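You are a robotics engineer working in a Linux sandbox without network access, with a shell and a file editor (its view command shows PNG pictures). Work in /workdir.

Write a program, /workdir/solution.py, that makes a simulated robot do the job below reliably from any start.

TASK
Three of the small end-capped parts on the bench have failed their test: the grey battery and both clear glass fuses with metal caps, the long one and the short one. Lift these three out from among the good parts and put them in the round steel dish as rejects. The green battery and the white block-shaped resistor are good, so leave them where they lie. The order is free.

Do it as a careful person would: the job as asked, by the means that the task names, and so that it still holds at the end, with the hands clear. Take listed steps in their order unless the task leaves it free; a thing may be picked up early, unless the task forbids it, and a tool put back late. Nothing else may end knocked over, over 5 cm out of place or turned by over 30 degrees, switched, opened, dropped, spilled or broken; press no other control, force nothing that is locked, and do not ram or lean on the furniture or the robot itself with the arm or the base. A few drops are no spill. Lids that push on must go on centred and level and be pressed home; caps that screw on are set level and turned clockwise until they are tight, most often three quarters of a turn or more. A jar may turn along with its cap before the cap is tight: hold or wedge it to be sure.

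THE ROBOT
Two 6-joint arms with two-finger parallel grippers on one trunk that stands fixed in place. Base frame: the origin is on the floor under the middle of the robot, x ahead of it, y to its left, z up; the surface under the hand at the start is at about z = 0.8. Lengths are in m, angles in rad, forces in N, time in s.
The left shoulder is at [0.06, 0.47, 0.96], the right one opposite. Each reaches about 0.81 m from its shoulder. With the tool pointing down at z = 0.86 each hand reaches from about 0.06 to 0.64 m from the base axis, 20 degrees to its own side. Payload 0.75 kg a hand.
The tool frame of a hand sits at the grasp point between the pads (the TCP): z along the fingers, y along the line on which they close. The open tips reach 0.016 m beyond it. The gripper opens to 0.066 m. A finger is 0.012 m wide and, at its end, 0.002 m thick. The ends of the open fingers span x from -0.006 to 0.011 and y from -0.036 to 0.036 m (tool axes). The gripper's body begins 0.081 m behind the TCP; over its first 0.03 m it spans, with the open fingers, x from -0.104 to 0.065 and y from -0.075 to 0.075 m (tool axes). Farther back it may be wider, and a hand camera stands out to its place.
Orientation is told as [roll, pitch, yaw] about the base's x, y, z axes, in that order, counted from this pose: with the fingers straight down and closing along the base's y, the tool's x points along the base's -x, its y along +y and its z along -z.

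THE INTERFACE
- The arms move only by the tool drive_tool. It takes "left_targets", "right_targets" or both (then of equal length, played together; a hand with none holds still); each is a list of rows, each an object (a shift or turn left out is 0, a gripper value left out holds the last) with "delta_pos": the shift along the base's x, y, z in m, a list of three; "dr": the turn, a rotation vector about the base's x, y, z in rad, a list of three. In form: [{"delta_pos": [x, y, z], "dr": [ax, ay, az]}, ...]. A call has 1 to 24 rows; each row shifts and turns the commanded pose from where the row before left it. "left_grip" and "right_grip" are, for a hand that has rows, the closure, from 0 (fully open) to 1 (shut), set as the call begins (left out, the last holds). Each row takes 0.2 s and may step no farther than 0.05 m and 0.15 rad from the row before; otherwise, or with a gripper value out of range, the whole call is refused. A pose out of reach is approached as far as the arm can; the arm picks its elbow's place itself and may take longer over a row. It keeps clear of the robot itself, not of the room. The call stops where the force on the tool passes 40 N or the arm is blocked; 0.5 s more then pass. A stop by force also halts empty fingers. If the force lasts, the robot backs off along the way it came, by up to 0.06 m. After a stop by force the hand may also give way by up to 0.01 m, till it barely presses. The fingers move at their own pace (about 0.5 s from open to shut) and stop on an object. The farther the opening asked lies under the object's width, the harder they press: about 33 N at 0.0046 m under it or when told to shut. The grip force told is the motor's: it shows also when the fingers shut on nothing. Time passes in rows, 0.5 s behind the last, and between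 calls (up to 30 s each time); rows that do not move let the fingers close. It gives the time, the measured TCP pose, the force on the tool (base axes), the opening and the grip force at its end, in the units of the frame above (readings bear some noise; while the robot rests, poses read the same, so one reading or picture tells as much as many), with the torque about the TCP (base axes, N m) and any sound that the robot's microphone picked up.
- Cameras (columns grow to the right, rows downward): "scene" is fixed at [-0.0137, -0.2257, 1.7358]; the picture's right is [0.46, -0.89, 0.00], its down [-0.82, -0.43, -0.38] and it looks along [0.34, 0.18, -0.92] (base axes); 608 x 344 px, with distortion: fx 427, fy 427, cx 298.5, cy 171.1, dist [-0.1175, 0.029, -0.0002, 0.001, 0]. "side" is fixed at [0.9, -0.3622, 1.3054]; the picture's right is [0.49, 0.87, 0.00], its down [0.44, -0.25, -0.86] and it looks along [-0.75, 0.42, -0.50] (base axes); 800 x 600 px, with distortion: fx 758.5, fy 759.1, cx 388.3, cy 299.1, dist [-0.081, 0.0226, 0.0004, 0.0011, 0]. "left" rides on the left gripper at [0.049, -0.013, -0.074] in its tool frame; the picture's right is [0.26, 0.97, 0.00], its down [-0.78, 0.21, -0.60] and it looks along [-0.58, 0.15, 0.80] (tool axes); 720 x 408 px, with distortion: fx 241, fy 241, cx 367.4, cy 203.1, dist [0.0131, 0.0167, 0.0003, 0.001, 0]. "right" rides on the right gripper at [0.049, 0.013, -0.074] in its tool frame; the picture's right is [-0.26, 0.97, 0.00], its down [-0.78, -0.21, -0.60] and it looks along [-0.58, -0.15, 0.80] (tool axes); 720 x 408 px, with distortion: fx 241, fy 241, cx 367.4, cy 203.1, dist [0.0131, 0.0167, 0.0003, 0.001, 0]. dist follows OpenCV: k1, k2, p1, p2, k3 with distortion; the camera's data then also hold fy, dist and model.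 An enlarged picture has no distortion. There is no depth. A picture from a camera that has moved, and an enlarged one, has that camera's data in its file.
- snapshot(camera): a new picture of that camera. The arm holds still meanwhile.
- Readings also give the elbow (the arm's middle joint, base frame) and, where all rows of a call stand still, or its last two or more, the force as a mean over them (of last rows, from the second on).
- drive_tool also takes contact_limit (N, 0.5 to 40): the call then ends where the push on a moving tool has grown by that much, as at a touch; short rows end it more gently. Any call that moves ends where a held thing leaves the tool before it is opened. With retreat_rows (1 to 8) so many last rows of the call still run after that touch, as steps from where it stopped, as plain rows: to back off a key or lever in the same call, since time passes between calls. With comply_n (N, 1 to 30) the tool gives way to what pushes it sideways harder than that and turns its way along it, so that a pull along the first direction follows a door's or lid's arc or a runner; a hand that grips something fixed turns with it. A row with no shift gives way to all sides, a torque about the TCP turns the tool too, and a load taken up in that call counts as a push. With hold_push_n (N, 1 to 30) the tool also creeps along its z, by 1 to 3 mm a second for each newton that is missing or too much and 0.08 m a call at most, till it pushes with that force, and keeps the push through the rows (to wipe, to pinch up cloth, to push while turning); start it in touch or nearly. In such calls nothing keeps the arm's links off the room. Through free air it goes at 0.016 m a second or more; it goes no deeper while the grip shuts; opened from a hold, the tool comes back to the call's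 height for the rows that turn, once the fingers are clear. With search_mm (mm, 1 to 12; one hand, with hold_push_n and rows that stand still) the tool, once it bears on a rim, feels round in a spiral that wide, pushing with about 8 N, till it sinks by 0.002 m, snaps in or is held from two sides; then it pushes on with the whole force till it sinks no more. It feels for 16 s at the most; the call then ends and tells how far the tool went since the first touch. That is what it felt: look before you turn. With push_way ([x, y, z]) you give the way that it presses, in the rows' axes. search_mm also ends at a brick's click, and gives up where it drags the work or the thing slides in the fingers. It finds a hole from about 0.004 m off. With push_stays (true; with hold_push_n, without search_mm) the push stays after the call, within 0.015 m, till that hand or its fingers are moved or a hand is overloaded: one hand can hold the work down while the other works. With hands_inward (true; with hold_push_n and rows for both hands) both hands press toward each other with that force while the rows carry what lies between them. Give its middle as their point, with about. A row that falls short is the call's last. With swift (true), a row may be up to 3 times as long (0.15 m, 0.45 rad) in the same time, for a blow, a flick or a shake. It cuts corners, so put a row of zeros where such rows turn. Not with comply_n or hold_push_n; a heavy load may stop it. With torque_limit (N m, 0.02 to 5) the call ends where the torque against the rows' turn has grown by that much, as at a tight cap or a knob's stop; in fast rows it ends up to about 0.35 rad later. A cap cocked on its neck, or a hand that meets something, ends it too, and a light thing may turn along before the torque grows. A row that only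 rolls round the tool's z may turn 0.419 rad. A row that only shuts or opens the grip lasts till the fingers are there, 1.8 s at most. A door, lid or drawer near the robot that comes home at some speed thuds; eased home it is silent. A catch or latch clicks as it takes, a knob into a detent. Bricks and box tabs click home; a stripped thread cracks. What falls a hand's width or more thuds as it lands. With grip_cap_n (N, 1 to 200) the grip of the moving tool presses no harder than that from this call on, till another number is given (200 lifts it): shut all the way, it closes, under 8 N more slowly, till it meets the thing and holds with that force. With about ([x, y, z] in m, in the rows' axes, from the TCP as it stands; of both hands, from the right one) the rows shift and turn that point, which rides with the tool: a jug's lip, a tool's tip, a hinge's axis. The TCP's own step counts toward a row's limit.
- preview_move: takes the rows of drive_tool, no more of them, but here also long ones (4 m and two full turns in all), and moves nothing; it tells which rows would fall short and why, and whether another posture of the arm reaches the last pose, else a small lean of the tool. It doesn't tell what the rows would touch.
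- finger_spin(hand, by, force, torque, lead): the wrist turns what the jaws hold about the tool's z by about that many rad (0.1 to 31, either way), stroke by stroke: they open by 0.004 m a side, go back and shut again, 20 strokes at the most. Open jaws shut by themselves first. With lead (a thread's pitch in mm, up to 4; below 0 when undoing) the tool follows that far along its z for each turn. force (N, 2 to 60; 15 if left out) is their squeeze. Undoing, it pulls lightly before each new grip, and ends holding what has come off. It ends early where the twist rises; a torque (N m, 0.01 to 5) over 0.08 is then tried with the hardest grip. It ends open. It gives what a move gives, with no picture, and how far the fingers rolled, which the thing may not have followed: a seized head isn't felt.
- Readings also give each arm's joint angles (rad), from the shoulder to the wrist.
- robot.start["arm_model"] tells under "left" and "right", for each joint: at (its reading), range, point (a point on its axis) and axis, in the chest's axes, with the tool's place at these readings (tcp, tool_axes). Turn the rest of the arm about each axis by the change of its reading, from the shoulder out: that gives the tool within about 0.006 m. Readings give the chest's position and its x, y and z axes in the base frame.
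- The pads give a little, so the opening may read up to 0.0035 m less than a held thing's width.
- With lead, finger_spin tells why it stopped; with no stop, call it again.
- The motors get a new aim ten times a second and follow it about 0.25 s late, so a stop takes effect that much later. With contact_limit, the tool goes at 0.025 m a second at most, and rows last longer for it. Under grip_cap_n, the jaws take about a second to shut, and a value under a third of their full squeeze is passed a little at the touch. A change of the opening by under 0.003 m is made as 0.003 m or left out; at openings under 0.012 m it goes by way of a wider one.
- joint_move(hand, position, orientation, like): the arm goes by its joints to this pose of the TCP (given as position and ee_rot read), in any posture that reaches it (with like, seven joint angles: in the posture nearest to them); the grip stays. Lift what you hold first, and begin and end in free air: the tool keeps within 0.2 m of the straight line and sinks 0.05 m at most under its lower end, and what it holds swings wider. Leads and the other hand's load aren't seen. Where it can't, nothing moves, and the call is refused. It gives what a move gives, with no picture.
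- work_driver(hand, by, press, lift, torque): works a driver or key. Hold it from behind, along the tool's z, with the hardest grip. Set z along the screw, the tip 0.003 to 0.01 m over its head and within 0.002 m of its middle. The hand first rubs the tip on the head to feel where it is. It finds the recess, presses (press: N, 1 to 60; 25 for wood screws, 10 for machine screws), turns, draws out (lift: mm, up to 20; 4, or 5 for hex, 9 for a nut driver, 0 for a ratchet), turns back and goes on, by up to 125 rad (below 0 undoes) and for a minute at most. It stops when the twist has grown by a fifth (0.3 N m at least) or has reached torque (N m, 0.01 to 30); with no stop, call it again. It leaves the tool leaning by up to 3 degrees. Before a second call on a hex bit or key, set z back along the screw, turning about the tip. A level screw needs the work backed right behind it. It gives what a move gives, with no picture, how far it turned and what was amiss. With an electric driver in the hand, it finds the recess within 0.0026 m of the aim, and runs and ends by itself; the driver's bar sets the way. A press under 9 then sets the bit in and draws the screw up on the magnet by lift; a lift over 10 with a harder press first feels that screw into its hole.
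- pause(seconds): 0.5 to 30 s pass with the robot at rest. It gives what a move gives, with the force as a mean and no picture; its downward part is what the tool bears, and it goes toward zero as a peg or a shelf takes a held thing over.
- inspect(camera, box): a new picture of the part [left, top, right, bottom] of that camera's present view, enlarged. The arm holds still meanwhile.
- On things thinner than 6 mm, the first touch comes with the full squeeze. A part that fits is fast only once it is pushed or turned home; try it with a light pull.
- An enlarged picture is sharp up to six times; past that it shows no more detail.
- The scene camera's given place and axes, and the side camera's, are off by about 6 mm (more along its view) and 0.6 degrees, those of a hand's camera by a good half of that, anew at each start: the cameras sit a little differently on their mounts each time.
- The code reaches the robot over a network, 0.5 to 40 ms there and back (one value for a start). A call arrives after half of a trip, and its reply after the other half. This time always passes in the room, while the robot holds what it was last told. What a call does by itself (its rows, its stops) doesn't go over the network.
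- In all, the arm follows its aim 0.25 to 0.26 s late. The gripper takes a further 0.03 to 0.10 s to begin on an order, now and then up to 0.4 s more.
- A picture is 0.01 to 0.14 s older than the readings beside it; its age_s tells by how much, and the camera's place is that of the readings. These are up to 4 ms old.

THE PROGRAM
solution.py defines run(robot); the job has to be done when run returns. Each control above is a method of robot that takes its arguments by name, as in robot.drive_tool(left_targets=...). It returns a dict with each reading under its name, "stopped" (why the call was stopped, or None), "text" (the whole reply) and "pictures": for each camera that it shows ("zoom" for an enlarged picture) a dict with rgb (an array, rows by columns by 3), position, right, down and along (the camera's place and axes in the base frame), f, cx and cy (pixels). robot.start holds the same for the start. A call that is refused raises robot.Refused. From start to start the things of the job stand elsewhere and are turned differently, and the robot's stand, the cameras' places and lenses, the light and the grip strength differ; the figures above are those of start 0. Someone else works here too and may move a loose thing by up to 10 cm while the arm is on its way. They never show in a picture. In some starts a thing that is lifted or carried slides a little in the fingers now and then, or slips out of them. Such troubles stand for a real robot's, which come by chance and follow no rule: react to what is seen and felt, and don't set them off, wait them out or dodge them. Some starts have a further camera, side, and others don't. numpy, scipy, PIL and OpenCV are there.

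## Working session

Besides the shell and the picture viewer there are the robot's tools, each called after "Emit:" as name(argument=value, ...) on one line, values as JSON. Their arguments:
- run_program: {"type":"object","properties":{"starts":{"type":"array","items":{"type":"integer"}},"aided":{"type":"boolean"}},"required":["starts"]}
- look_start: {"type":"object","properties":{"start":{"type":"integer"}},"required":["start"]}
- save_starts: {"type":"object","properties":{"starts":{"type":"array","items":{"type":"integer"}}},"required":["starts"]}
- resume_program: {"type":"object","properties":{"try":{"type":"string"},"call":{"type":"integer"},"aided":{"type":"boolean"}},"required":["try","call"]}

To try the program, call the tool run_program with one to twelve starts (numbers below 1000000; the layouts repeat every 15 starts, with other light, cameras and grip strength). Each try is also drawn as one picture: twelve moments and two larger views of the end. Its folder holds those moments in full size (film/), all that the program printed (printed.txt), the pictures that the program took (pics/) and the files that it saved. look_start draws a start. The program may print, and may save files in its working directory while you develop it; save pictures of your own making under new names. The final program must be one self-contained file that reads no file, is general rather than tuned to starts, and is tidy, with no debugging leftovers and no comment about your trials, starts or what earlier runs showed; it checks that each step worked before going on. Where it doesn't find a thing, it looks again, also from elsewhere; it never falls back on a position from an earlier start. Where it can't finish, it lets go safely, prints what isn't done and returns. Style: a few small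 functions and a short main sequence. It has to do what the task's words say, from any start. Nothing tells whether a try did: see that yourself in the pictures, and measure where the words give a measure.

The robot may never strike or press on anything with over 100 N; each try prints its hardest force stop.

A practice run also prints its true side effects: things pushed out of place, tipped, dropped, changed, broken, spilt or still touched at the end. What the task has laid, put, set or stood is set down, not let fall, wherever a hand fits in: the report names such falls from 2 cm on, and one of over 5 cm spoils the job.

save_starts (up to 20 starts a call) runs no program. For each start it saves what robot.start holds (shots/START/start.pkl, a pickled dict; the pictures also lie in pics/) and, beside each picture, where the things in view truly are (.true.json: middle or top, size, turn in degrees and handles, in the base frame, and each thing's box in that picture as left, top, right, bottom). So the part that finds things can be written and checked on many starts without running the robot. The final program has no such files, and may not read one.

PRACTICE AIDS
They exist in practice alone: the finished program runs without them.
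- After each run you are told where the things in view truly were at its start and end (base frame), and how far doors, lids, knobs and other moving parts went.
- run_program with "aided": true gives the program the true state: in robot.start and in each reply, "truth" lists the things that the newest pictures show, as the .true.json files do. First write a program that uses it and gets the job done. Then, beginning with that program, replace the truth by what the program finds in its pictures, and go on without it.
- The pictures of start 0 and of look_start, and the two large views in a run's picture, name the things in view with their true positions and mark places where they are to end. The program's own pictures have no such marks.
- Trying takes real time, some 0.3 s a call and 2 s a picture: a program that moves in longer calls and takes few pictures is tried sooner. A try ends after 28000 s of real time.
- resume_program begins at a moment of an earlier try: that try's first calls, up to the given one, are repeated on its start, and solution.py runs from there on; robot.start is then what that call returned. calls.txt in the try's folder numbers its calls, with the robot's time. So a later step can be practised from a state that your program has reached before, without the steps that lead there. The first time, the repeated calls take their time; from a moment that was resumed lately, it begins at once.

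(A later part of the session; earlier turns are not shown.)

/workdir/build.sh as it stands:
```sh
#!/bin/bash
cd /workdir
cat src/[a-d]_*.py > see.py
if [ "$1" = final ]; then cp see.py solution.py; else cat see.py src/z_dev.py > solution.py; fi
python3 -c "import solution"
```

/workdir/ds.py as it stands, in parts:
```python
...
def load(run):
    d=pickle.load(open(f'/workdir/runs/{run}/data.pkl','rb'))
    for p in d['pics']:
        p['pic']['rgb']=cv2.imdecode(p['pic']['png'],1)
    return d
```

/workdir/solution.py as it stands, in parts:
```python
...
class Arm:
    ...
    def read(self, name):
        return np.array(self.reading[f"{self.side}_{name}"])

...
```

```bash
cd /workdir; cat src/c_move.py src/d_job.py; cat src/z_dev.py
```

```text
# ---------------------------------------------------------------- moving

class Arm:
    """One arm, steered by its readings because its soft joints do not stop where they are told."""

    def __init__(self, robot, side):
        self.robot, self.side, self.reading = robot, side, robot.start
        shoulder = np.add(robot.start["chest position"], robot.start["arm_model"][side]["point"][1])
        self.shoulder, self.shoulder_z = shoulder[:2], shoulder[2]
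        self.tip_in_camera = None
        self.load = None                # the part that the fingers are shut on, and where it lay

    def read(self, name):
        return np.array(self.reading[f"{self.side}_{name}"])

    @property
    def axes(self):
        return Rotation.from_euler("xyz", self.read("ee_rot")).as_matrix() @ TOOL_DOWN

    @property
    def tip(self):
        return self.read("position") + self.axes @ FINGERTIP

    @property
    def push(self):
        return self.read("wrist_force")[2]

    @property
    def holding(self):
        return self.load is not None and self.read("opening") > 0.002

    def bearing(self, xy):
        return np.arctan2(*(xy - self.shoulder)[::-1])

    def lean(self, xy, z=CARRY_Z):
        """How far the tool has to lean outward for the fingertips to reach this place."""
        upright = np.sqrt(WRIST_REACH ** 2 - (z + HAND_LENGTH - self.shoulder_z) ** 2)
        return np.arcsin(np.clip((np.linalg.norm(xy - self.shoulder, axis=-1) - upright) / HAND_LENGTH, 0, 0.6))

    def axes_at(self, xy, z, yaw):
        """Tool axes for this place, with the fingers closing across the yaw.

        Of the two ways round, the one that twists the wrist less is taken; in doubt, the hand stays as it is.
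        """
        bearing = self.bearing(xy)
        easiest = 0.8 * bearing + 0.2 * self.read("ee_rot")[2]
        yaw = easiest + (yaw - easiest + np.pi / 2) % np.pi - np.pi / 2
        lean = Rotation.from_rotvec(self.lean(xy, z) * np.array([np.sin(bearing), -np.cos(bearing), 0]))
        return (lean * Rotation.from_euler("z", yaw)).as_matrix() @ TOOL_DOWN

    def drive(self, shift=(0, 0, 0), turn=(0, 0, 0), speed=0.05, **options):
        rows = int(np.clip(np.ceil(max(np.linalg.norm(shift) / (0.2 * speed), np.linalg.norm(turn) / 0.13)), 1, 24))
        row = {"delta_pos": (np.array(shift) / rows).tolist(), "dr": (np.array(turn) / rows).tolist()}
        self.reading = self.robot.drive_tool(**{f"{self.side}_targets": [row] * rows}, **options)
        if self.reading["stopped"]:
            raise Mishap(f"{self.side} arm: {self.reading['stopped']}")

    def open_to(self, opening):
        self.drive(**{f"{self.side}_grip": 1 - opening / MAX_OPENING}, grip_cap_n=GRIP_FORCE)

    def step_to(self, tip, axes, speed):
        shift = np.array(tip) - axes @ FINGERTIP - self.read("position")
        self.drive(shift, Rotation.from_matrix(axes @ self.axes.T).as_rotvec(), speed)

    def move_to(self, xy, z, yaw, within=0.003, speed=0.05, tries=4):
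        for _ in range(tries):
            self.step_to([*xy, z], self.axes_at(xy, z, yaw), speed)
            if np.linalg.norm(self.tip - [*xy, z]) < within:
                return
        if np.linalg.norm(self.tip - [*xy, z]) > within + 0.02:
            raise Mishap(f"the {self.side} arm does not get to its place")

    def rise_to(self, z):
        """Go up to at least this height; the joints' friction swallows the first part of the way."""
        xy, axes = self.tip[:2], self.axes
        for _ in range(8):
            if self.tip[2] > z - 0.004:
                return
            self.step_to([*xy, z + 0.002], axes, 0.06)
        raise Mishap(f"the {self.side} arm does not rise")

    def touch_down(self, xy, yaw, surface):
        """Sink in short steps until the hand meets something, then ease off; tells whether that was the surface."""
        axes = self.axes_at(xy, surface, yaw)
        frictions, pending = [], 0.0        # pushes read while sinking freely; way commanded but not made
        for _ in range(30):
            height = self.tip[2]
            step = 0.005 if height > surface + 0.011 else 0.003
            self.step_to([*(xy + self.tip[:2]) / 2, height - step], axes, 0.025)
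            sunk, extra = height - self.tip[2], self.push - max(np.median(frictions or 8), 4)
            if sunk > 0.4 * step and extra < 6:
                frictions, pending = frictions + [self.push], 0.0
            elif self.push > 2:
                pending += max(step - sunk, 0.0005)
            landed = self.tip[2] < surface + 0.007 and pending > (0 if extra > 4 else 0.008)
            if landed or self.push > MAX_PUSH or pending > 0.03 or self.tip[2] < surface - 0.012:
                break
        self.ease_off(pending)
        return surface - 0.012 < self.tip[2] < surface + 0.008

    def ease_off(self, pending):
        """Take the push off the surface without lifting, so that the fingers can slide on it."""
        height = self.tip[2]
        for rise in (pending + 0.002, 0.003, 0.003, 0.003):
            if self.push > 1 and self.tip[2] < height + 0.0004:
                self.drive((0, 0, rise))

    def park(self):
        """Go out to the side, clear of the fixed camera's view."""
        xy = np.array([0.3, self.shoulder[1] * 1.3])
        if np.linalg.norm(self.tip[:2] - xy) > 0.05:
            self.rise_to(CARRY_Z + 0.03)
            self.move_to(xy, PARK_Z, 0.0, within=0.04, speed=0.2)

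    def find_own_fingertips(self):
        """Learn where the fingertips are for the hand's camera, which sits a little differently each time."""
        self.open_to(0.03)
        self.drive()
        picture = snapshot(self.robot, self.side)
        seen = find_fingertips(picture, self.tip, self.axes, self.read("opening"))
        self.tip_in_camera = camera_axes(picture) @ (seen - picture["position"])

    def look(self, xy, radius, z):
        """Top view from the hand's camera, shifted so that the fingertips it shows lie where they are read."""
        picture = dict(snapshot(self.robot, self.side))
        picture["position"] = self.tip - self.tip_in_camera @ camera_axes(picture)
        return TopView([picture], around(xy, radius), z)


# ---------------------------------------------------------------- picking and placing

def sight_from_hand(arm, part, xy, radius):
    """The part as the hand's camera shows it, if it lies within the radius."""
    sight = find_part(arm.look(xy, radius + part.length / 2 + 0.02, BENCH_Z + part.width / 2), part)
    return sight if sight.score > PART_SCORE and np.linalg.norm(sight.xy - xy) < radius else None


def line_up(arm, part, sight):
    """Come down over the part in stages, looking each time, until it lies right under the open fingers."""
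    lowest = BENCH_Z + part.width + 0.01
    arm.open_to(MAX_OPENING)
    arm.move_to(sight.xy, HOVER_Z, sight.yaw, within=0.03, speed=0.17)
    for height in (CARRY_Z + 0.015, CARRY_Z + 0.015, lowest + 0.02, lowest, lowest, lowest):
        arm.move_to(sight.xy, height, sight.yaw, tries=3)
        sight = sight_from_hand(arm, part, sight.xy, 0.06 if height > CARRY_Z else 0.02)
        if sight is None:
            raise Mishap(f"the {part.name} is not where it was seen")
        if arm.read("opening") > part.width + 0.03:
            arm.open_to(part.width + 0.018)
        if height == lowest and np.linalg.norm(sight.xy - arm.tip[:2]) < 0.003:
            break
    if np.linalg.norm(sight.xy - arm.tip[:2]) > 0.006:
        raise Mishap(f"the fingers do not line up with the {part.name}")
    return sight


def pick_up(arm, part, sight):
    """Grip the part with the fingertips resting lightly on the bench, and lift it."""
    sight = line_up(arm, part, sight)
    if not arm.touch_down(sight.xy, sight.yaw, BENCH_Z):
        raise Mishap(f"the fingers do not get down beside the {part.name}")
    between = sight_from_hand(arm, part, sight.xy, 0.03)
    if between and np.linalg.norm(between.xy - arm.tip[:2]) > 0.004 + 0.15 * part.length:
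        raise Mishap(f"the {part.name} is not between the fingers")
    arm.load = part, sight
    arm.open_to(0.0)
    arm.drive()
    if not arm.holding or abs(arm.read("opening") - part.width) > 0.004:
        arm.open_to(part.width + 0.018)
        arm.load = None
        raise Mishap(f"the fingers missed the {part.name}")
    arm.rise_to(CARRY_Z)


def carry_to(arm, part, xy, yaw):
    """Carry the part just clear of the dish's rim, setting the height right again before the last stretch."""
    height = CARRY_Z + part.length / 2 * np.sin(arm.lean(xy))
    way = xy - arm.tip[:2]
    if np.linalg.norm(way) > 0.17:
        arm.move_to(xy - 0.12 * way / np.linalg.norm(way), height, yaw, within=0.04, speed=0.11)
    arm.move_to(xy, height, yaw, within=0.008, speed=0.1)
    if not arm.holding:
        raise Mishap(f"the {part.name} slipped out")


def set_down(arm, part, xy, yaw, surface):
    """Bring the held part over its place, lower it until it rests, let go and draw the fingers up."""
    carry_to(arm, part, xy, yaw)
    resting = surface + part.length / 2 * np.sin(arm.lean(xy, surface))
    arm.move_to(xy, resting + 0.014, yaw, within=0.005, tries=2)
    arm.touch_down(xy, yaw, resting)
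    if arm.tip[2] > resting + 0.018:
        raise Mishap(f"something is in the way under the {part.name}")
    arm.open_to(part.width + 0.014)
    arm.load = None
    arm.rise_to(CARRY_Z)


def carry_over_dish(arm, part, dish):
    """Bring the part over the dish's near half; gives the dish's centre as the hand's camera shows it from there."""
    for _ in range(4):
        bearing = arm.bearing(dish)
        carry_to(arm, part, dish - 0.025 * np.array([np.cos(bearing), np.sin(bearing)]), bearing)
        sight = find_dish(arm.look(dish, 0.15, DISH_RIM_Z))
        if sight.score < HIDDEN_DISH_SCORE:
            break
        if np.linalg.norm(sight.xy - dish) < 0.02:
            return sight.xy
        dish = sight.xy
    raise Mishap("the dish is not where it was seen")


def clear_hands(arms):
    """Lay a part that is still held back where it came from, and take both arms out of the way."""
    for arm in arms:
        if arm.holding:
            part, origin = arm.load
            arm.rise_to(max(arm.tip[2] + 0.01, CARRY_Z))
            set_down(arm, part, origin.xy, origin.yaw, BENCH_Z)
        arm.load = None
        arm.park()


# ---------------------------------------------------------------- planning

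def spot_in_dish(arm, part, scene):
    """Offset from the dish's centre of the roomiest place for the part on its floor."""
    view = dish_floor(scene.pictures, scene.dish)
    off_centre = np.linalg.norm(view.xy - scene.dish, axis=-1)
    free = ~detail(view.light) & (off_centre < DISH_FLOOR_RADIUS)
    along = [(x, 0) for x in np.linspace(-part.length / 2, part.length / 2, 5)]
    room = least(sampler(clearance(free), 0.001)(along, arm.bearing(scene.dish)))
    worth = np.minimum(room, 0.022) - 0.03 * arm.lean(view.xy) - 0.05 * off_centre - (off_centre > 0.033)
    return view.xy[view.best(worth)] - scene.dish


def relay_spot(scene, giver, taker):
    """Free place on the mat where one hand can leave a part for the other."""
    bench = whole_bench(scene.pictures)
    room = np.minimum(clearance(bench.mat > 0.3), 0.055)
    worth = room - 0.03 * giver.lean(bench.xy) - 0.1 * taker.lean(bench.xy) - 0.02 * abs(bench.xy[..., 1])
    worth -= np.maximum(giver.lean(bench.xy), taker.lean(bench.xy)) > MAX_LEAN
    return bench.xy[bench.best(worth)]


def choose_arms(arms, sight, dish):
    """The arm that picks the part up and the one that puts it in the dish; the same one where it can."""
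    def effort(pair):
        picker, placer = pair
        across = abs(np.sin(sight.yaw - picker.bearing(sight.xy)))
        leans = picker.lean(sight.xy, BENCH_Z), placer.lean(dish)
        return leans[0] * (1 + 4 * across) + 0.5 * leans[1] + 0.6 * (picker is not placer) + 9 * (max(leans) > MAX_LEAN)
    return min(((picker, placer) for picker in arms for placer in arms), key=effort)


def search(arms, guess, find, z, enough):
    """Look for a thing with the hands' cameras, first at the best guess and then all over the bench."""
    for xy in (np.clip(guess, SEARCH_PLACES.min(0), SEARCH_PLACES.max(0)), *SEARCH_PLACES):
        arm, other = sorted(arms, key=lambda arm: np.linalg.norm(xy - arm.shoulder))
        if arm.lean(xy) < MAX_LEAN:
            other.park()
            arm.open_to(MAX_OPENING)
            arm.move_to(xy, HOVER_Z, 0.0, within=0.03, speed=0.17)
            sight = find(arm.look(xy, 0.16, z))
            if sight.score > enough:
                clear_hands(arms)
                return sight
    return None


# ---------------------------------------------------------------- the job

def survey(robot, arms):
    """The bench and the dish, seen with both arms out of the way."""
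    clear_hands(arms)
    for arm in arms:
        if arm.tip_in_camera is None:
            arm.find_own_fingertips()
    pictures = close_ups(robot, "scene", BENCH_AREA, 4)
    dish = find_dish(TopView(pictures, BENCH_AREA, DISH_RIM_Z))
    if dish.score < DISH_SCORE:
        dish = search(arms, dish.xy, find_dish, DISH_RIM_Z, DISH_SCORE)
    return Scene(pictures, dish.xy) if dish else None


def next_reject(arms, scene, order, placed):
    """The first reject that lies on the bench, and where; those that are missing are searched for."""
    bench = whole_bench(scene.pictures)
    sights = {part: find_part(bench, part) for part in order}
    for part, sight in sights.items():
        if sight.score > PART_SCORE:
            return part, sight
    for part in (part for part in order if part not in placed):
        sight = search(arms, sights[part].xy, lambda view: find_part(view, part), BENCH_Z + part.width / 2, PART_SCORE)
        if sight:
            return part, sight
    return None, None


def move_part(arms, scene, part, sight):
    """Take the part to the dish, or into the reach of the hand that can."""
    picker, placer = choose_arms(arms, sight, scene.dish)
    if picker is placer:
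        offset = spot_in_dish(picker, part, scene)
        pick_up(picker, part, sight)
        xy = carry_over_dish(picker, part, scene.dish) + offset
        set_down(picker, part, xy, picker.bearing(xy), DISH_FLOOR_Z)
    else:
        xy = relay_spot(scene, picker, placer)
        pick_up(picker, part, sight)
        set_down(picker, part, xy, 0.0, BENCH_Z)


def run(robot):
    arms = [Arm(robot, side) for side in ("left", "right")]
    placed, moves = set(), dict.fromkeys(REJECTS, 0)
    scene = part = None
    for round_ in range(MAX_ROUNDS + 1):
        try:
            before, scene = scene, survey(robot, arms)
            if scene is None:
                break
            if part and something_new_in_dish(before, scene):
                placed.add(part)
            part, sight = next_reject(arms, scene, sorted(REJECTS, key=lambda part: moves[part] // 3), placed)
            placed.discard(part)
            if part is None or round_ == MAX_ROUNDS:
                break
            moves[part] += 1
            move_part(arms, scene, part, sight)
        except (Mishap, robot.Refused) as trouble:
            print(f"Looking again: {trouble}.")
    try:
        clear_hands(arms)
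    except (Mishap, robot.Refused) as trouble:
        print(f"The hands are not clear: {trouble}.")
    missing = [part.name for part in REJECTS if part not in placed]
    print(f"Not done: not seen to arrive in the dish: {', '.join(missing)}." if missing
          else "The grey battery and both fuses lie in the dish.")


# ---- development logging (not part of the final program)
import pickle as _pk, functools as _ft
_DATA=dict(pics=[],ev=[]); _STACK=[]; _LINES=[]; _T=[0]; _TR={}
def _log(*a): _LINES.append('%6.1f '%_T[0]+' '.join(str(x) for x in a))
class _Spy:
    def __init__(s,r): s._r=r; s.start=r.start; s.Refused=r.Refused; s.n=0
    def __getattr__(s,name):
        f=getattr(s._r,name)
        def g(**k):
            r=f(**k); s.n+=1
            for t in r.get('truth',[]):
                if any(w in t['name'] for w in ['cell','fuse','dish','resistor']):
                    o=_TR.get(t['name'])
                    if o is None or np.linalg.norm(np.subtract(o['centre'],t['centre']))>0.0025: _log('      TRUTH',t['name'],t['centre'],t['yaw'],t.get('tilt')); _TR[t['name']]=t
            if 'time_s' in r: _T[0]=r['time_s']
            if name=='drive_tool':
                h='left' if 'left_targets' in k else 'right'; rows=k[h+'_targets']
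                _log(' #%d'%s.n,'/'.join(_STACK[-2:]),h[0],'d',np.round(np.sum([x['delta_pos'] for x in rows],0)*1e3,1).tolist(),r[h+'_position'],r[h+'_ee_rot'],'F',r[h+'_wrist_force'],'op',r[h+'_opening'],r[h+'_gripper_force'],r['stopped'] or '',' '.join(l for l in r['text'].split('\n') if 'sound' in l or 'heard' in l))
            for c,p in r.get('pictures',{}).items():
                q=dict(p); q['png']=cv2.imencode('.png',q.pop('rgb'))[1]
                _DATA['pics'].append(dict(n=s.n,t=_T[0],tag='/'.join(_STACK),cam=k.get('camera'),zoom=c=='zoom',pic=q,truth=dict(_TR)))
            return r
        return g
def _fmt(x):
    if isinstance(x,Sight): return 'xy %s yaw %.0f score %.2f'%(np.round(x.xy,4).tolist(),np.degrees(x.yaw),x.score)
    if isinstance(x,np.ndarray) and x.size<5: return np.round(x,4).tolist()
    return x if isinstance(x,(bool,np.bool_,str,float,type(None))) else type(x).__name__
def _wrap(f,show):
    @_ft.wraps(f)
    def g(*a,**k):
        _STACK.append(f.__name__)
        try:
            r=f(*a,**k)
            if show:
                part=[x.name for x in a if isinstance(x,Part)]
                _log('*','/'.join(_STACK[-2:]),*part,_fmt(r),*(['tip',_fmt(a[0].tip)] if a and isinstance(a[0],Arm) else []))
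                _DATA['ev'].append(dict(f=f.__name__,stack=list(_STACK),part=part,npic=len(_DATA['pics']),t=_T[0],res=tuple(r) if isinstance(r,Sight) else _fmt(r),area=[a[0].xy[0,0],a[0].xy[-1,-1]] if isinstance(a[0],TopView) else None,tip=a[0].tip if isinstance(a[0],Arm) else None))
            return r
        except Mishap as e:
            if not getattr(e,'seen',0): _log('! MISHAP',e); e.seen=1
            raise
        finally: _STACK.pop()
    return g
for _n,_f in list(globals().items()):
    if type(_f).__name__=='function' and not _n.startswith('_') and _f.__module__==run.__module__ and _n not in ('run','project','grid','around','ramp','hollows','sampler','camera_axes','colour_layers','snapshot','enlarged','match_part','clearance','detail','dish_floor','disc','battery_fit','fuse_fit','least','whole_bench','most','mean'):
        globals()[_n]=_wrap(_f,_n.startswith(('find_','spot','relay','sight','move_part','something','search')))
for _n in ('touch_down','ease_off','park','rise_to','find_own_fingertips','open_to'): setattr(Arm,_n,_wrap(getattr(Arm,_n),_n=='touch_down'))
_run=run
def run(robot):
    try: _run(_Spy(robot))
    finally:
        import resource; _log('peak MB',resource.getrusage(0).ru_maxrss//1000); open('log.txt','w').write('\n'.join(_LINES)+'\n'); _pk.dump(_DATA,open('data.pkl','wb'))
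```

```bash
cd /workdir; awk '$1>172 && $1<282' runs/009_start30/log.txt | cut -c1-230 | grep -v 'line_up' | head -120; cat runs/009_start30/printed.txt; free -m
```

```text
 174.9  #202 clear_hands/park r d [20.1, -515.8, 118.0] [0.303, -0.6019, 1.0464] [0.014, -0.002, -0.004] F [-9.9, 5.0, -9.2] op 0.0656 0.1  
 174.9 * survey/search xy [0.3176, -0.1956] yaw 0 score 0.61
 174.9 * something_new_in_dish False
 174.9 * next_reject/find_part grey battery xy [0.4304, 0.1856] yaw 138 score 0.17
 174.9 * next_reject/find_part long fuse xy [0.22, 0.364] yaw 72 score 0.00
 174.9 * next_reject/find_part short fuse xy [0.5056, 0.0024] yaw 108 score 1.00
 174.9 * move_part/relay_spot [0.2624000012874603, 0.0]
 185.0 * sight_from_hand/find_part short fuse xy [0.5012, -0.0004] yaw 108 score 0.99
 187.6 * sight_from_hand/find_part short fuse xy [0.5008, -0.0008] yaw 108 score 0.99
 189.9 * sight_from_hand/find_part short fuse xy [0.502, 0.0004] yaw 108 score 0.99
 192.4 * sight_from_hand/find_part short fuse xy [0.5024, 0.0008] yaw 108 score 0.98
 193.3  #217 pick_up/touch_down l d [0.9, -0.1, -5.0] [0.4985, 0.0025, 0.8252] [0.199, -0.391, -1.297] F [-16.6, 17.9, 2.8] op 0.0244 0.0  
 194.1  #218 pick_up/touch_down l d [0.2, -0.2, -3.0] [0.4984, 0.0029, 0.822] [0.197, -0.386, -1.297] F [-13.9, 15.5, 3.3] op 0.0244 0.1  
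 194.8  #219 pick_up/touch_down l d [0.2, -0.4, -3.0] [0.4988, 0.0024, 0.821] [0.197, -0.389, -1.293] F [-16.1, 15.6, 5.5] op 0.0246 0.2  
 195.7  #220 pick_up/touch_down l d [0.0, -0.1, -3.0] [0.4995, 0.0018, 0.8209] [0.199, -0.392, -1.293] F [-11.3, 11.3, 7.6] op 0.0246 0.4  
 196.5  #221 pick_up/touch_down l d [-0.3, 0.2, -3.0] [0.4997, 0.0017, 0.8209] [0.199, -0.393, -1.295] F [-10.7, 11.0, 10.4] op 0.0246 0.2  
 197.2  #222 touch_down/ease_off l d [0.0, 0.0, 9.9] [0.4993, 0.002, 0.8213] [0.195, -0.389, -1.293] F [-16.5, 15.7, 1.5] op 0.0244 0.2  
 197.9  #223 touch_down/ease_off l d [0.0, 0.0, 3.0] [0.4987, 0.0025, 0.8211] [0.194, -0.386, -1.294] F [-11.7, 12.5, 0.3] op 0.0244 0.1  
 197.9 * pick_up/touch_down True tip [0.5023, 0.0012, 0.805]
 197.9 * sight_from_hand/find_part short fuse xy [0.5024, 0.0008] yaw 108 score 0.95
 197.9 * pick_up/sight_from_hand short fuse xy [0.5024, 0.0008] yaw 108 score 0.95 tip [0.5023, 0.0012, 0.805]
 199.5  #225 pick_up/open_to l d [0.0, 0.0, 0.0] [0.4985, 0.0019, 0.8219] [0.19, -0.387, -1.294] F [-9.6, 10.0, 0.8] op 0.0044 23.7  
 200.2  #226 move_part/pick_up l d [0.0, 0.0, 0.0] [0.4986, 0.0019, 0.8219] [0.19, -0.389, -1.291] F [-9.6, 8.5, 1.1] op 0.0044 24.5  
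 200.2       TRUTH short glass fuse [0.498, 0.001, 0.833] 106.0 143
 201.8  #227 pick_up/rise_to l d [0.0, 0.0, 56.2] [0.4965, 0.0041, 0.8522] [0.171, -0.354, -1.286] F [-0.3, 0.4, -7.9] op 0.0044 23.8  
 201.8       TRUTH short glass fuse [0.502, -0.003, 0.859] 106.0 142
 202.9  #228 pick_up/rise_to l d [2.1, -2.2, 25.9] [0.4996, 0.0007, 0.8784] [0.185, -0.386, -1.291] F [-0.3, -0.2, -8.0] op 0.0044 23.7  
 202.9       TRUTH short glass fuse [0.386, 0.001, 0.865] 176.0 151
 205.4  #229 set_down/carry_to l d [-114.3, 0.6, -2.2] [0.3892, 0.0032, 0.884] [-0.021, -0.099, 0.002] F [3.9, -4.3, -7.1] op 0.0044 24.2  
 205.4       TRUTH short glass fuse [0.263, -0.003, 0.865] 176.0 147
 207.4  #230 set_down/carry_to l d [-122.8, -3.2, -8.0] [0.268, -0.0007, 0.8839] [0.0, -0.007, 0.004] F [9.9, -20.7, -0.8] op 0.0044 24.3  
 207.4       TRUTH short glass fuse [0.26, -0.002, 0.86] 176.0 147
 208.1  #231 set_down/carry_to l d [-1.6, 0.7, -7.9] [0.266, 0.0001, 0.8794] [-0.004, -0.004, 0.005] F [8.4, -17.9, 0.4] op 0.0044 24.4  
 208.1       TRUTH short glass fuse [0.26, -0.005, 0.829] 175.0 149
 209.6  #232 move_part/set_down l d [0.4, -0.1, -49.4] [0.266, -0.0024, 0.8486] [-0.033, -0.012, -0.001] F [1.5, -3.0, 5.2] op 0.0044 24.1  
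 209.6       TRUTH short glass fuse [0.259, 0.0, 0.808] 176.0 147
 210.5  #233 move_part/set_down l d [0.4, 2.4, -18.6] [0.2647, 0.0019, 0.8267] [0.002, 0.0, -0.003] F [-6.8, 14.9, 1.2] op 0.0044 23.6  
 211.3  #234 set_down/touch_down l d [0.9, -0.9, -3.0] [0.2653, 0.0011, 0.8252] [0.004, 0.002, -0.003] F [-6.4, 16.9, 4.2] op 0.0044 24.1  
 211.3       TRUTH short glass fuse [0.257, -0.002, 0.803] 179.0 153
 212.5  #235 set_down/touch_down l d [0.5, -0.5, -3.0] [0.265, 0.001, 0.8218] [0.009, 0.003, -0.003] F [-5.5, 15.2, -1.0] op 0.0 12.5 stopped in row 1 (left hand): the held thing left the tool; the commanded pose is now the measur
 212.5 ! MISHAP left arm: stopped in row 1 (left hand): the held thing left the tool; the commanded pose is now the measured one
 214.6  #236 park/rise_to l d [0.0, 0.0, 86.2] [0.2648, 0.0006, 0.8921] [0.031, 0.016, -0.004] F [-0.4, -0.3, -8.4] op 0.0 12.6  
 215.6  #237 park/rise_to l d [0.2, 0.4, 15.9] [0.2658, 0.0007, 0.9084] [0.016, 0.003, -0.004] F [0.8, -2.0, -7.2] op 0.0 13.0  
 219.3  #238 clear_hands/park l d [38.2, 610.3, 137.6] [0.3038, 0.6047, 1.0691] [-0.056, -0.016, 0.0] F [-8.2, -5.0, -7.8] op 0.0 12.3  
 219.3 * survey/find_dish xy [0.3248, -0.2048] yaw 0 score 0.81
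 219.3 ! MISHAP-inject shift (-0.06, 0.02)
 219.3 * something_new_in_dish False
 219.3 * next_reject/find_part grey battery xy [0.4296, 0.1864] yaw 138 score 0.18
 219.3 * next_reject/find_part long fuse xy [0.22, 0.3616] yaw 72 score 0.00
 219.3 * next_reject/find_part short fuse xy [0.26, 0.0024] yaw 174 score 0.76
 219.3 * move_part/spot_in_dish short fuse [0.0196, 0.0068] tip [0.299, -0.6017, 1.0304]
 231.2 * sight_from_hand/find_part short fuse xy [0.258, 0.002] yaw 0 score 1.00
 235.2 * sight_from_hand/find_part short fuse xy [0.2576, 0.0016] yaw 0 score 0.99
 237.5 * sight_from_hand/find_part short fuse xy [0.2564, 0.002] yaw 0 score 1.00
 238.7 * sight_from_hand/find_part short fuse xy [0.2552, 0.0016] yaw 0 score 1.00
 239.7  #267 pick_up/touch_down r d [-0.9, -0.4, -5.0] [0.2604, 0.0028, 0.8287] [0.002, -0.002, -0.002] F [2.7, 4.1, 6.0] op 0.0244 0.1  
 240.6  #268 pick_up/touch_down r d [-0.6, -0.6, -5.0] [0.2597, 0.0023, 0.8233] [0.002, -0.002, -0.002] F [2.6, 4.7, 5.8] op 0.0244 0.1  
 241.3  #269 pick_up/touch_down r d [-0.2, -0.3, -3.0] [0.2585, 0.0017, 0.8188] [-0.004, 0.005, -0.002] F [-1.2, -4.7, 4.1] op 0.0244 0.0  
 242.1  #270 pick_up/touch_down r d [0.3, -0.1, -3.0] [0.2585, 0.0019, 0.8167] [-0.002, 0.004, 0.003] F [4.4, 10.3, 12.1] op 0.023 0.0  
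 242.8  #271 touch_down/ease_off r d [0.0, 0.0, 2.9] [0.2585, 0.0016, 0.8167] [0.0, 0.004, 0.005] F [3.0, 7.6, 6.8] op 0.0234 0.2  
 243.5  #272 touch_down/ease_off r d [0.0, 0.0, 3.0] [0.2585, 0.0015, 0.8167] [-0.002, 0.004, 0.005] F [2.1, 4.6, 3.5] op 0.0236 0.1  
 244.2  #273 touch_down/ease_off r d [0.0, 0.0, 3.0] [0.2583, 0.0011, 0.8168] [-0.002, 0.004, 0.005] F [1.0, 4.1, 0.2] op 0.0244 0.3  
 244.2 * pick_up/touch_down True tip [0.2542, 0.001, 0.8008]
 244.2 * sight_from_hand/find_part short fuse xy [0.2552, 0.0016] yaw 0 score 0.94
 244.2 * pick_up/sight_from_hand short fuse xy [0.2552, 0.0016] yaw 0 score 0.94 tip [0.2542, 0.001, 0.8008]
 244.2       TRUTH short glass fuse [0.257, -0.005, 0.803] -179.0 103
 245.6  #275 pick_up/open_to r d [0.0, 0.0, 0.0] [0.2578, -0.0004, 0.8169] [-0.01, 0.007, 0.005] F [-0.7, -1.0, 0.1] op 0.005 16.6  
 246.4  #276 move_part/pick_up r d [0.0, 0.0, 0.0] [0.2578, -0.0004, 0.8169] [-0.01, 0.007, 0.005] F [-0.9, -1.8, -0.8] op 0.005 16.9  
 246.4       TRUTH short glass fuse [0.255, -0.008, 0.847] -179.0 105
 248.1  #277 pick_up/rise_to r d [0.0, 0.0, 61.1] [0.2567, -0.0034, 0.861] [-0.043, 0.02, 0.005] F [-0.3, -2.5, -8.7] op 0.005 16.6  
 248.1       TRUTH short glass fuse [0.257, -0.005, 0.865] -179.0 103
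 249.0  #278 pick_up/rise_to r d [1.1, 3.0, 17.0] [0.2582, -0.0001, 0.879] [-0.012, 0.007, 0.005] F [0.6, 1.2, -7.6] op 0.005 16.4  
 249.0       TRUTH short glass fuse [0.254, -0.083, 0.872] -126.0 98
 251.2  #279 carry_over_dish/carry_to r d [-3.4, -81.8, -3.0] [0.2556, -0.0773, 0.8859] [0.044, 0.021, 0.945] F [9.0, 17.0, -1.2] op 0.005 16.8  
 251.2       TRUTH short glass fuse [0.251, -0.205, 0.871] -126.0 100
 253.1  #280 carry_over_dish/carry_to r d [-3.1, -124.6, -9.9] [0.2523, -0.2006, 0.8844] [0.009, -0.011, 0.948] F [7.7, 13.6, -2.2] op 0.005 16.9  
 253.1       TRUTH short glass fuse [0.252, -0.207, 0.868] -126.0 101
 253.8  #281 carry_over_dish/carry_to r d [0.2, -1.3, -8.4] [0.2532, -0.2021, 0.8817] [0.002, -0.02, 0.951] F [5.5, 6.1, 2.4] op 0.005 16.4  
 253.8 * carry_over_dish/find_dish xy [0.3132, -0.206] yaw 0 score 0.54
 253.8       TRUTH short glass fuse [0.293, -0.227, 0.862] -133.0 101
 255.0  #283 carry_over_dish/carry_to r d [45.5, -19.1, -5.7] [0.2951, -0.2232, 0.8756] [0.0, 0.0, 0.815] F [-9.7, -10.4, -0.4] op 0.005 16.7  
 255.0 * carry_over_dish/find_dish xy [0.3224, -0.208] yaw 0 score 0.57
 255.0       TRUTH short glass fuse [0.344, -0.203, 0.861] -136.0 101
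 256.2  #285 set_down/carry_to r d [49.8, 24.8, 0.4] [0.3453, -0.1985, 0.8748] [-0.002, 0.0, 0.759] F [-11.2, -10.6, -1.1] op 0.005 16.8  
 256.2       TRUTH short glass fuse [0.348, -0.2, 0.835] -137.0 101
 257.6  #286 move_part/set_down r d [-0.4, 0.1, -30.8] [0.3492, -0.1952, 0.8484] [-0.002, -0.007, 0.759] F [2.0, 1.8, 6.9] op 0.005 17.0  
 257.6       TRUTH short glass fuse [0.343, -0.204, 0.829] -137.0 101
 258.3  #287 move_part/set_down r d [-4.3, -3.2, -4.4] [0.345, -0.1992, 0.8425] [-0.002, 0.002, 0.759] F [4.4, 3.5, 5.3] op 0.005 16.7  
 258.3       TRUTH short glass fuse [0.343, -0.203, 0.825] -137.0 101
 259.2  #288 set_down/touch_down r d [-0.1, 0.4, -5.0] [0.345, -0.1985, 0.8391] [0.003, -0.004, 0.759] F [2.3, 1.8, 6.0] op 0.005 16.8  
 259.2       TRUTH short glass fuse [0.343, -0.204, 0.822] -137.0 101
 259.9  #289 set_down/touch_down r d [-0.0, 0.1, -3.0] [0.3444, -0.1992, 0.8356] [0.004, 0.004, 0.759] F [-2.0, -1.3, 4.9] op 0.005 16.4  
 259.9       TRUTH short glass fuse [0.344, -0.203, 0.818] -137.0 101
 260.7  #290 set_down/touch_down r d [0.2, 0.4, -3.0] [0.345, -0.1985, 0.832] [0.002, -0.002, 0.761] F [3.4, 3.1, 4.8] op 0.005 16.5  
 261.4  #291 set_down/touch_down r d [-0.1, 0.1, -3.0] [0.3453, -0.199, 0.8307] [-0.005, -0.004, 0.763] F [-5.8, -5.8, 6.8] op 0.005 16.7  
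 262.1  #292 set_down/touch_down r d [-0.1, 0.3, -3.0] [0.3454, -0.199, 0.8306] [-0.002, -0.004, 0.763] F [0.3, -0.3, 13.4] op 0.005 16.7  
 263.0  #293 touch_down/ease_off r d [0.0, 0.0, 4.9] [0.3449, -0.199, 0.8306] [0.0, -0.002, 0.761] F [-5.6, -6.2, 3.5] op 0.005 16.3  
 263.0       TRUTH short glass fuse [0.342, -0.205, 0.817] -136.0 99
 263.7  #294 touch_down/ease_off r d [0.0, 0.0, 3.0] [0.3436, -0.2007, 0.8305] [0.0, 0.011, 0.763] F [-7.7, -6.4, 0.7] op 0.005 16.7  
 263.7 * set_down/touch_down True tip [0.3406, -0.2036, 0.8145]
 265.5  #295 set_down/open_to r d [0.0, 0.0, 0.0] [0.344, -0.201, 0.8306] [-0.003, 0.01, 0.763] F [-2.0, -3.6, -1.5] op 0.0192 0.1  
 266.8  #296 set_down/rise_to r d [0.0, 0.0, 47.4] [0.3405, -0.2031, 0.8638] [-0.002, 0.044, 0.761] F [-1.0, -1.4, -9.6] op 0.0192 0.0  
 267.7  #297 set_down/rise_to r d [3.5, 2.1, 14.2] [0.3433, -0.2004, 0.8792] [-0.002, 0.012, 0.761] F [1.9, 0.1, -7.5] op 0.0192 0.0  
 267.7 * move_part short fuse None
 268.8  #298 park/rise_to r d [0.0, 0.0, 28.8] [0.3444, -0.1994, 0.9075] [-0.002, 0.011, 0.761] F [-0.1, -0.8, -9.3] op 0.0192 0.1  
 271.6  #299 clear_hands/park r d [-40.4, -411.6, 138.5] [0.3064, -0.6032, 1.0594] [0.005, -0.035, 0.009] F [-10.1, 5.0, -8.7] op 0.0192 0.0  
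 271.6 * survey/find_dish xy [0.3248, -0.2048] yaw 0 score 0.81
 271.6 * something_new_in_dish True
 271.6 * next_reject/find_part grey battery xy [0.4304, 0.1856] yaw 138 score 0.18
 271.6 * next_reject/find_part long fuse xy [0.22, 0.36] yaw 72 score 0.00
 271.6 * next_reject/find_part short fuse xy [0.2168, -0.584] yaw 30 score 0.00
 276.7  #312 search/open_to l d [0.0, 0.0, 0.0] [0.3052, 0.6073, 1.0703] [-0.059, -0.012, 0.003] F [-1.2, -0.5, 0.4] op 0.0656 0.1  
 279.1  #313 next_reject/search l d [-21.2, -247.3, -139.3] [0.2829, 0.36, 0.9354] [0.0, -0.007, 0.002] F [0.8, -0.3, 6.2] op 0.0656 0.1  
 279.1 * search/find_part long fuse xy [0.2112, 0.4632] yaw 78 score 0.00
 279.9  #315 search/open_to l d [0.0, 0.0, 0.0] [0.2821, 0.3586, 0.9344] [0.0, -0.007, 0.0] F [0.3, 1.4, 6.3] op 0.0656 0.0  
 281.1  #316 next_reject/search l d [1.9, 91.4, -3.4] [0.2851, 0.4489, 0.9261] [0.007, 0.019, 0.0] F [11.9, -1.8, 0.9] op 0.0656 0.0  
 281.1 * search/find_part long fuse xy [0.212, 0.5468] yaw 78 score 0.00
 281.9  #318 search/open_to l d [0.0, 0.0, 0.0] [0.2851, 0.4502, 0.9257] [0.007, 0.019, 0.002] F [11.3, -2.9, 0.1] op 0.0656 0.0  
Looking again: the short fuse is not where it was seen.
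Looking again: left arm: stopped in row 1 (left hand): the held thing left the tool; the commanded pose is now the measured one.
Not done: not seen to arrive in the dish: long fuse.
               total        used        free      shared  buff/cache   available
Mem:            3984         344        3234          13         632        3640
Swap:              0           0           0
```

```bash
cd /workdir; ./build.sh final; wc -l solution.py; awk 'length>120{print FILENAME": "FNR": "length}' solution.py; python3 -m pyflakes solution.py 2>&1 | head; python3 - <<'E'
import ast,re
src=open('solution.py').read()
t=ast.parse(src)
names=[n.name for n in ast.walk(t) if isinstance(n,(ast.FunctionDef,ast.ClassDef))]
for n in t.body:
    if isinstance(n,ast.Assign):
        for x in ast.walk(n.targets[0]):
            if isinstance(x,ast.Name): names.append(x.id)
print([n for n in names if len(re.findall(r'\b'+n+r'\b',src))<2])
import json,glob,collections
d=collections.defaultdict(set)
for f in glob.glob('shots/*/**/*scene*.true.json',recursive=True):
    j=json.load(open(f))
    j=j if isinstance(j,list) else j.get('things',j)
    for t in j:
        c=t.get('centre') or t.get('top')
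        d[t['name']].add((c[2],tuple(t.get('size',[]))))
for k,v in d.items(): print(k,sorted(v)[:4],len(v))
E
```

```text
625 solution.py
python3.13: No module named pyflakes
[]
grey penlight cell [(0.807, (0.05, 0.014, 0.014))] 1
steel parts dish [(0.821, (0.15, 0.146, 0.042))] 1
long glass fuse [(0.803, (0.032, 0.006, 0.006))] 1
short glass fuse [(0.803, (0.02, 0.005, 0.005))] 1
green penlight cell [(0.807, (0.05, 0.014, 0.014))] 1
cement power resistor [(0.804, (0.09, 0.01, 0.009))] 1
red supply lead [(0.814, ())] 1
black supply lead [(0.815, ())] 1
red meter lead plug [(0.84, (0.01, 0.021, 0.043))] 1
black meter lead plug [(0.84, (0.01, 0.021, 0.043))] 1
black supply lead plug [(0.874, (0.01, 0.021, 0.043))] 1
red supply lead plug [(0.874, (0.01, 0.021, 0.043))] 1
red lead alligator clip [(0.803, (0.011, 0.073, 0.007))] 1
pliers [(0.808, (0.173, 0.04, 0.016))] 1
supply output switch [(0.87, ())] 1
calculator plus key [(0.816, ())] 1
pen click button [(0.804, ())] 1
calculator clear key [(0.816, ())] 1
calculator zero key [(0.816, ())] 1
calculator one key [(0.816, ())] 1
calculator equals key [(0.816, ())] 1
calculator two key [(0.816, ())] 1
calculator three key [(0.816, ())] 1
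ballpoint pen [(0.811, (0.128, 0.013, 0.015))] 1
calculator minus key [(0.816, ())] 1
red lead clip jaw [(0.804, ())] 1
calculator four key [(0.816, ())] 1
calculator five key [(0.816, ())] 1
supply wire [(0.807, (0.008, 0.031, 0.011))] 1
large unused loop jumper [(0.813, (0.006, 0.015, 0.018))] 1
multimeter selector [(0.838, ())] 1
red meter lead [(0.806, ())] 1
black meter lead [(0.806, ())] 1
supply mains switch [(0.87, ())] 1
black lead alligator clip [(0.803, (0.011, 0.073, 0.007))] 1
calculator times key [(0.816, ())] 1
calculator six key [(0.816, ())] 1
black meter probe [(0.806, (0.011, 0.132, 0.011))] 1
red meter probe [(0.806, (0.011, 0.132, 0.011))] 1
multimeter [(0.817, (0.082, 0.154, 0.034))] 1
```

Emit:
run_program(starts=[120,121,122,123,124,125,126,127,128,129,130,131], aided=false)

```text
start 120: the program ran to its end; ended at 170 s after 207 calls; force stops 0; side effects: none; picture: runs/010_start120/film.png
truly, at the start (base frame, m): grey penlight cell middle [0.312, 0.005, 0.807], turned 51.0 degrees; steel parts dish middle [0.317, -0.208, 0.821], turned 155.0 degrees; long glass fuse middle [0.238, -0.039, 0.803], turned -84.0 degrees; short glass fuse middle [0.415, -0.034, 0.803], turned 109.0 degrees; green penlight cell middle [0.367, -0.011, 0.807], turned -110.0 degrees; cement power resistor middle [0.425, 0.178, 0.804], turned 152.0 degrees; pen click button middle [0.491, 0.101, 0.804], slid to -0.0 (shut 0.0, open 0.006); ballpoint pen middle [0.558, 0.116, 0.811], turned -167.0 degrees; red lead alligator clip middle [0.538, 0.173, 0.803], turned -104.0 degrees; calculator clear key middle [0.491, -0.091, 0.816], slid to -0.0 (shut 0.0, open 0.002); red lead clip jaw middle [0.557, 0.162, 0.804], turned to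 -0.0 degrees (shut 0.0, open 21.0); calculator one key middle [0.514, -0.091, 0.816], slid to -0.0 (shut 0.0, open 0.002); calculator zero key middle [0.491, -0.114, 0.816], slid to -0.0 (shut 0.0, open 0.002); calculator four key middle [0.536, -0.091, 0.816], slid to -0.0 (shut 0.0, open 0.002); calculator two key middle [0.514, -0.114, 0.816], slid to -0.0 (shut 0.0, open 0.002); calculator equals key middle [0.491, -0.137, 0.816], slid to -0.0 (shut 0.0, open 0.002)
truly, at the end (base frame, m): grey penlight cell middle [0.305, -0.196, 0.821], turned 49.0 degrees; steel parts dish middle [0.317, -0.209, 0.821], turned 155.0 degrees; long glass fuse middle [0.342, -0.229, 0.817], turned -139.0 degrees; short glass fuse middle [0.314, -0.237, 0.817], turned 43.0 degrees; green penlight cell middle [0.367, -0.011, 0.807], turned -110.0 degrees; cement power resistor middle [0.425, 0.178, 0.804], turned 152.0 degrees; red meter lead middle [0.569, -0.542, 0.806]; black meter lead middle [0.576, -0.544, 0.806]; pliers middle [0.58, 0.762, 0.808], turned -10.0 degrees; red meter probe middle [0.596, -0.54, 0.806], turned -90.0 degrees; red meter lead plug middle [0.556, -0.363, 0.84], turned -90.0 degrees; black meter probe middle [0.596, -0.485, 0.806], turned -90.0 degrees; red supply lead middle [0.561, 0.388, 0.814]; black meter lead plug middle [0.556, -0.337, 0.84], turned -90.0 degrees
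truly, parts that move: pen click button slides from 0 (shut) to 6 (open) mm: -0 at the start, -0 to -0 on the way, -0 at the end; calculator clear key slides from 0 (shut) to 2 (open) mm: -0 at the start, -0 to -0 on the way, -0 at the end; red lead clip jaw turns from 0 (shut) to 21 (open) degrees: -0 at the start, -0 to -0 on the way, -0 at the end; calculator one key slides from 0 (shut) to 2 (open) mm: -0 at the start, -0 to -0 on the way, -0 at the end; calculator zero key slides from 0 (shut) to 2 (open) mm: -0 at the start, -0 to -0 on the way, -0 at the end; calculator four key slides from 0 (shut) to 2 (open) mm: -0 at the start, -0 to -0 on the way, -0 at the end; calculator two key slides from 0 (shut) to 2 (open) mm: -0 at the start, -0 to -0 on the way, -0 at the end; calculator equals key slides from 0 (shut) to 2 (open) mm: -0 at the start, -0 to -0 on the way, -0 at the end
The grey battery and both fuses lie in the dish.

start 121: the program ran to its end; ended at 192 s after 243 calls; force stops 0; side effects: none; picture: runs/010_start121/film.png
truly, at the start (base frame, m): grey penlight cell middle [0.4, 0.386, 0.807], turned -177.0 degrees; steel parts dish middle [0.431, 0.056, 0.821], turned -47.0 degrees; long glass fuse middle [0.355, 0.283, 0.803], turned -118.0 degrees; short glass fuse middle [0.419, 0.274, 0.803], turned 83.0 degrees; green penlight cell middle [0.452, 0.236, 0.807], turned 87.0 degrees; cement power resistor middle [0.504, 0.416, 0.804], turned 40.0 degrees; red meter lead plug middle [0.656, -0.363, 0.84], turned -90.0 degrees; black meter lead plug middle [0.656, -0.337, 0.84], turned -90.0 degrees; red meter lead middle [0.67, -0.542, 0.806]; black meter lead middle [0.676, -0.544, 0.806]; black meter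 probe middle [0.696, -0.485, 0.806], turned -90.0 degrees; multimeter selector middle [0.71, -0.35, 0.838], turned to 0.0 degrees (shut 0.0, open 120.0); red meter probe middle [0.696, -0.54, 0.806], turned -90.0 degrees; multimeter middle [0.72, -0.35, 0.817], turned -90.0 degrees; calculator plus key middle [0.591, -0.159, 0.816], slid to -0.0 (shut 0.0, open 0.002); calculator minus key middle [0.614, -0.159, 0.816], slid to -0.0 (shut 0.0, open 0.002)
truly, at the end (base frame, m): grey penlight cell middle [0.447, 0.076, 0.821], turned 133.0 degrees; steel parts dish middle [0.431, 0.056, 0.821], turned -47.0 degrees; long glass fuse middle [0.404, 0.042, 0.817], turned 127.0 degrees; short glass fuse middle [0.407, 0.073, 0.817], turned 130.0 degrees; green penlight cell middle [0.452, 0.236, 0.807], turned 87.0 degrees; cement power resistor middle [0.504, 0.416, 0.804], turned 40.0 degrees; red meter lead middle [0.67, -0.542, 0.806]
truly, parts that move: multimeter selector turns from 0 (shut) to 120 (open) degrees: 0 at the start, 0 to 0 on the way, 0 at the end; calculator plus key slides from 0 (shut) to 2 (open) mm: -0 at the start, -0 to -0 on the way, -0 at the end; calculator minus key slides from 0 (shut) to 2 (open) mm: -0 at the start, -0 to -0 on the way, -0 at the end; supply output switch turns from -10 (shut) to 10 (open) degrees: 10 at the start, 10 to 10 on the way, 10 at the end; black lead clip jaw turns from 0 (shut) to 21 (open) degrees: 0 at the start, 0 to 0 on the way, 0 at the end; red lead clip jaw turns from 0 (shut) to 21 (open) degrees: -0 at the start, -0 to -0 on the way, -0 at the end; calculator clear key slides from 0 (shut) to 2 (open) mm: -0 at the start, -0 to -0 on the way, -0 at the end; calculator one key slides from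 0 (shut) to 2 (open) mm: -0 at the start, -0 to -0 on the way, -0 at the end
Looking again: left arm: stopped in row 1 (left hand): the held thing left the tool; the commanded pose is now the measured one.
The grey battery and both fuses lie in the dish.

start 122: the program ran to its end; ended at 182 s after 227 calls; force stops 0; side effects: none; picture: runs/010_start122/film.png
truly, at the start (base frame, m): grey penlight cell middle [0.262, 0.284, 0.807], turned 78.0 degrees; steel parts dish middle [0.353, -0.029, 0.821], turned -75.0 degrees; long glass fuse middle [0.252, 0.381, 0.803], turned 78.0 degrees; short glass fuse middle [0.364, 0.128, 0.803], turned -148.0 degrees; green penlight cell middle [0.334, 0.258, 0.807], turned 83.0 degrees; cement power resistor middle [0.377, 0.423, 0.804], turned -93.0 degrees; calculator clear key middle [0.491, -0.091, 0.816], slid to -0.0 (shut 0.0, open 0.002); pen click button middle [0.491, 0.101, 0.804], slid to -0.0 (shut 0.0, open 0.006); calculator zero key middle [0.491, -0.114, 0.816], slid to -0.0 (shut 0.0, open 0.002); calculator one key middle [0.514, -0.091, 0.816], slid to -0.0 (shut 0.0, open 0.002); calculator equals key middle [0.491, -0.137, 0.816], slid to -0.0 (shut 0.0, open 0.002); calculator two key middle [0.514, -0.114, 0.816], slid to -0.0 (shut 0.0, open 0.002); calculator plus key middle [0.491, -0.16, 0.816], slid to -0.0 (shut 0.0, open 0.002); calculator four key middle [0.536, -0.091, 0.816], slid to -0.0 (shut 0.0, open 0.002); calculator three key middle [0.514, -0.137, 0.816], slid to -0.0 (shut 0.0, open 0.002); calculator five key middle [0.536, -0.114, 0.816], slid to -0.0 (shut 0.0, open 0.002)
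truly, at the end (base frame, m): grey penlight cell middle [0.378, -0.011, 0.821], turned 127.0 degrees; steel parts dish middle [0.353, -0.029, 0.821], turned -75.0 degrees; long glass fuse middle [0.323, -0.035, 0.817], turned 122.0 degrees; short glass fuse middle [0.338, 0.004, 0.817], turned 125.0 degrees; green penlight cell middle [0.334, 0.258, 0.807], turned 83.0 degrees; cement power resistor middle [0.377, 0.423, 0.804], turned -93.0 degrees; red meter lead middle [0.57, -0.542, 0.806]; black meter lead middle [0.576, -0.544, 0.806]; pliers middle [0.58, 0.762, 0.808], turned -10.0 degrees; red meter probe middle [0.596, -0.54, 0.806], turned -90.0 degrees; black meter probe middle [0.596, -0.485, 0.806], turned -90.0 degrees; red meter lead plug middle [0.556, -0.363, 0.84], turned -90.0 degrees; red supply lead middle [0.561, 0.388, 0.814]; black meter lead plug middle [0.556, -0.337, 0.84], turned -90.0 degrees
truly, parts that move: calculator clear key slides from 0 (shut) to 2 (open) mm: -0 at the start, -0 to -0 on the way, -0 at the end; pen click button slides from 0 (shut) to 6 (open) mm: -0 at the start, -0 to -0 on the way, -0 at the end; calculator zero key slides from 0 (shut) to 2 (open) mm: -0 at the start, -0 to -0 on the way, -0 at the end; calculator one key slides from 0 (shut) to 2 (open) mm: -0 at the start, -0 to -0 on the way, -0 at the end; calculator equals key slides from 0 (shut) to 2 (open) mm: -0 at the start, -0 to -0 on the way, -0 at the end; calculator two key slides from 0 (shut) to 2 (open) mm: -0 at the start, -0 to -0 on the way, -0 at the end; calculator plus key slides from 0 (shut) to 2 (open) mm: -0 at the start, -0 to -0 on the way, -0 at the end; calculator four key slides from 0 (shut) to 2 (open) mm: -0 at the start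, -0 to -0 on the way, -0 at the end
Looking again: the grey battery is not where it was seen.
The grey battery and both fuses lie in the dish.

start 123: the program ran to its end; ended at 58 s after 77 calls; force stops 0; side effects: none; picture: runs/010_start123/film.png
truly, at the start (base frame, m): grey penlight cell middle [0.262, -0.041, 0.807], turned 72.0 degrees; steel parts dish middle [0.35, -0.339, 0.821], turned -102.0 degrees; long glass fuse middle [0.387, -0.233, 0.803], turned -3.0 degrees; short glass fuse middle [0.372, -0.185, 0.803], turned 137.0 degrees; green penlight cell middle [0.494, -0.18, 0.807], turned 73.0 degrees; cement power resistor middle [0.37, 0.029, 0.804], turned -131.0 degrees; calculator clear key middle [0.541, -0.09, 0.816], slid to -0.0 (shut 0.0, open 0.002); calculator zero key middle [0.541, -0.113, 0.816], slid to -0.0 (shut 0.0, open 0.002); calculator equals key middle [0.541, -0.136, 0.816], slid to -0.0 (shut 0.0, open 0.002); calculator one key middle [0.564, -0.09, 0.816], slid to -0.0 (shut 0.0, open 0.002); red meter lead plug middle [0.606, -0.363, 0.84], turned -90.0 degrees; calculator plus key middle [0.541, -0.159, 0.816], slid to -0.0 (shut 0.0, open 0.002); calculator two key middle [0.564, -0.113, 0.816], slid to -0.0 (shut 0.0, open 0.002); black meter lead plug middle [0.606, -0.337, 0.84], turned -90.0 degrees; calculator three key middle [0.564, -0.136, 0.816], slid to -0.0 (shut 0.0, open 0.002); calculator four key middle [0.586, -0.09, 0.816], slid to -0.0 (shut 0.0, open 0.002)
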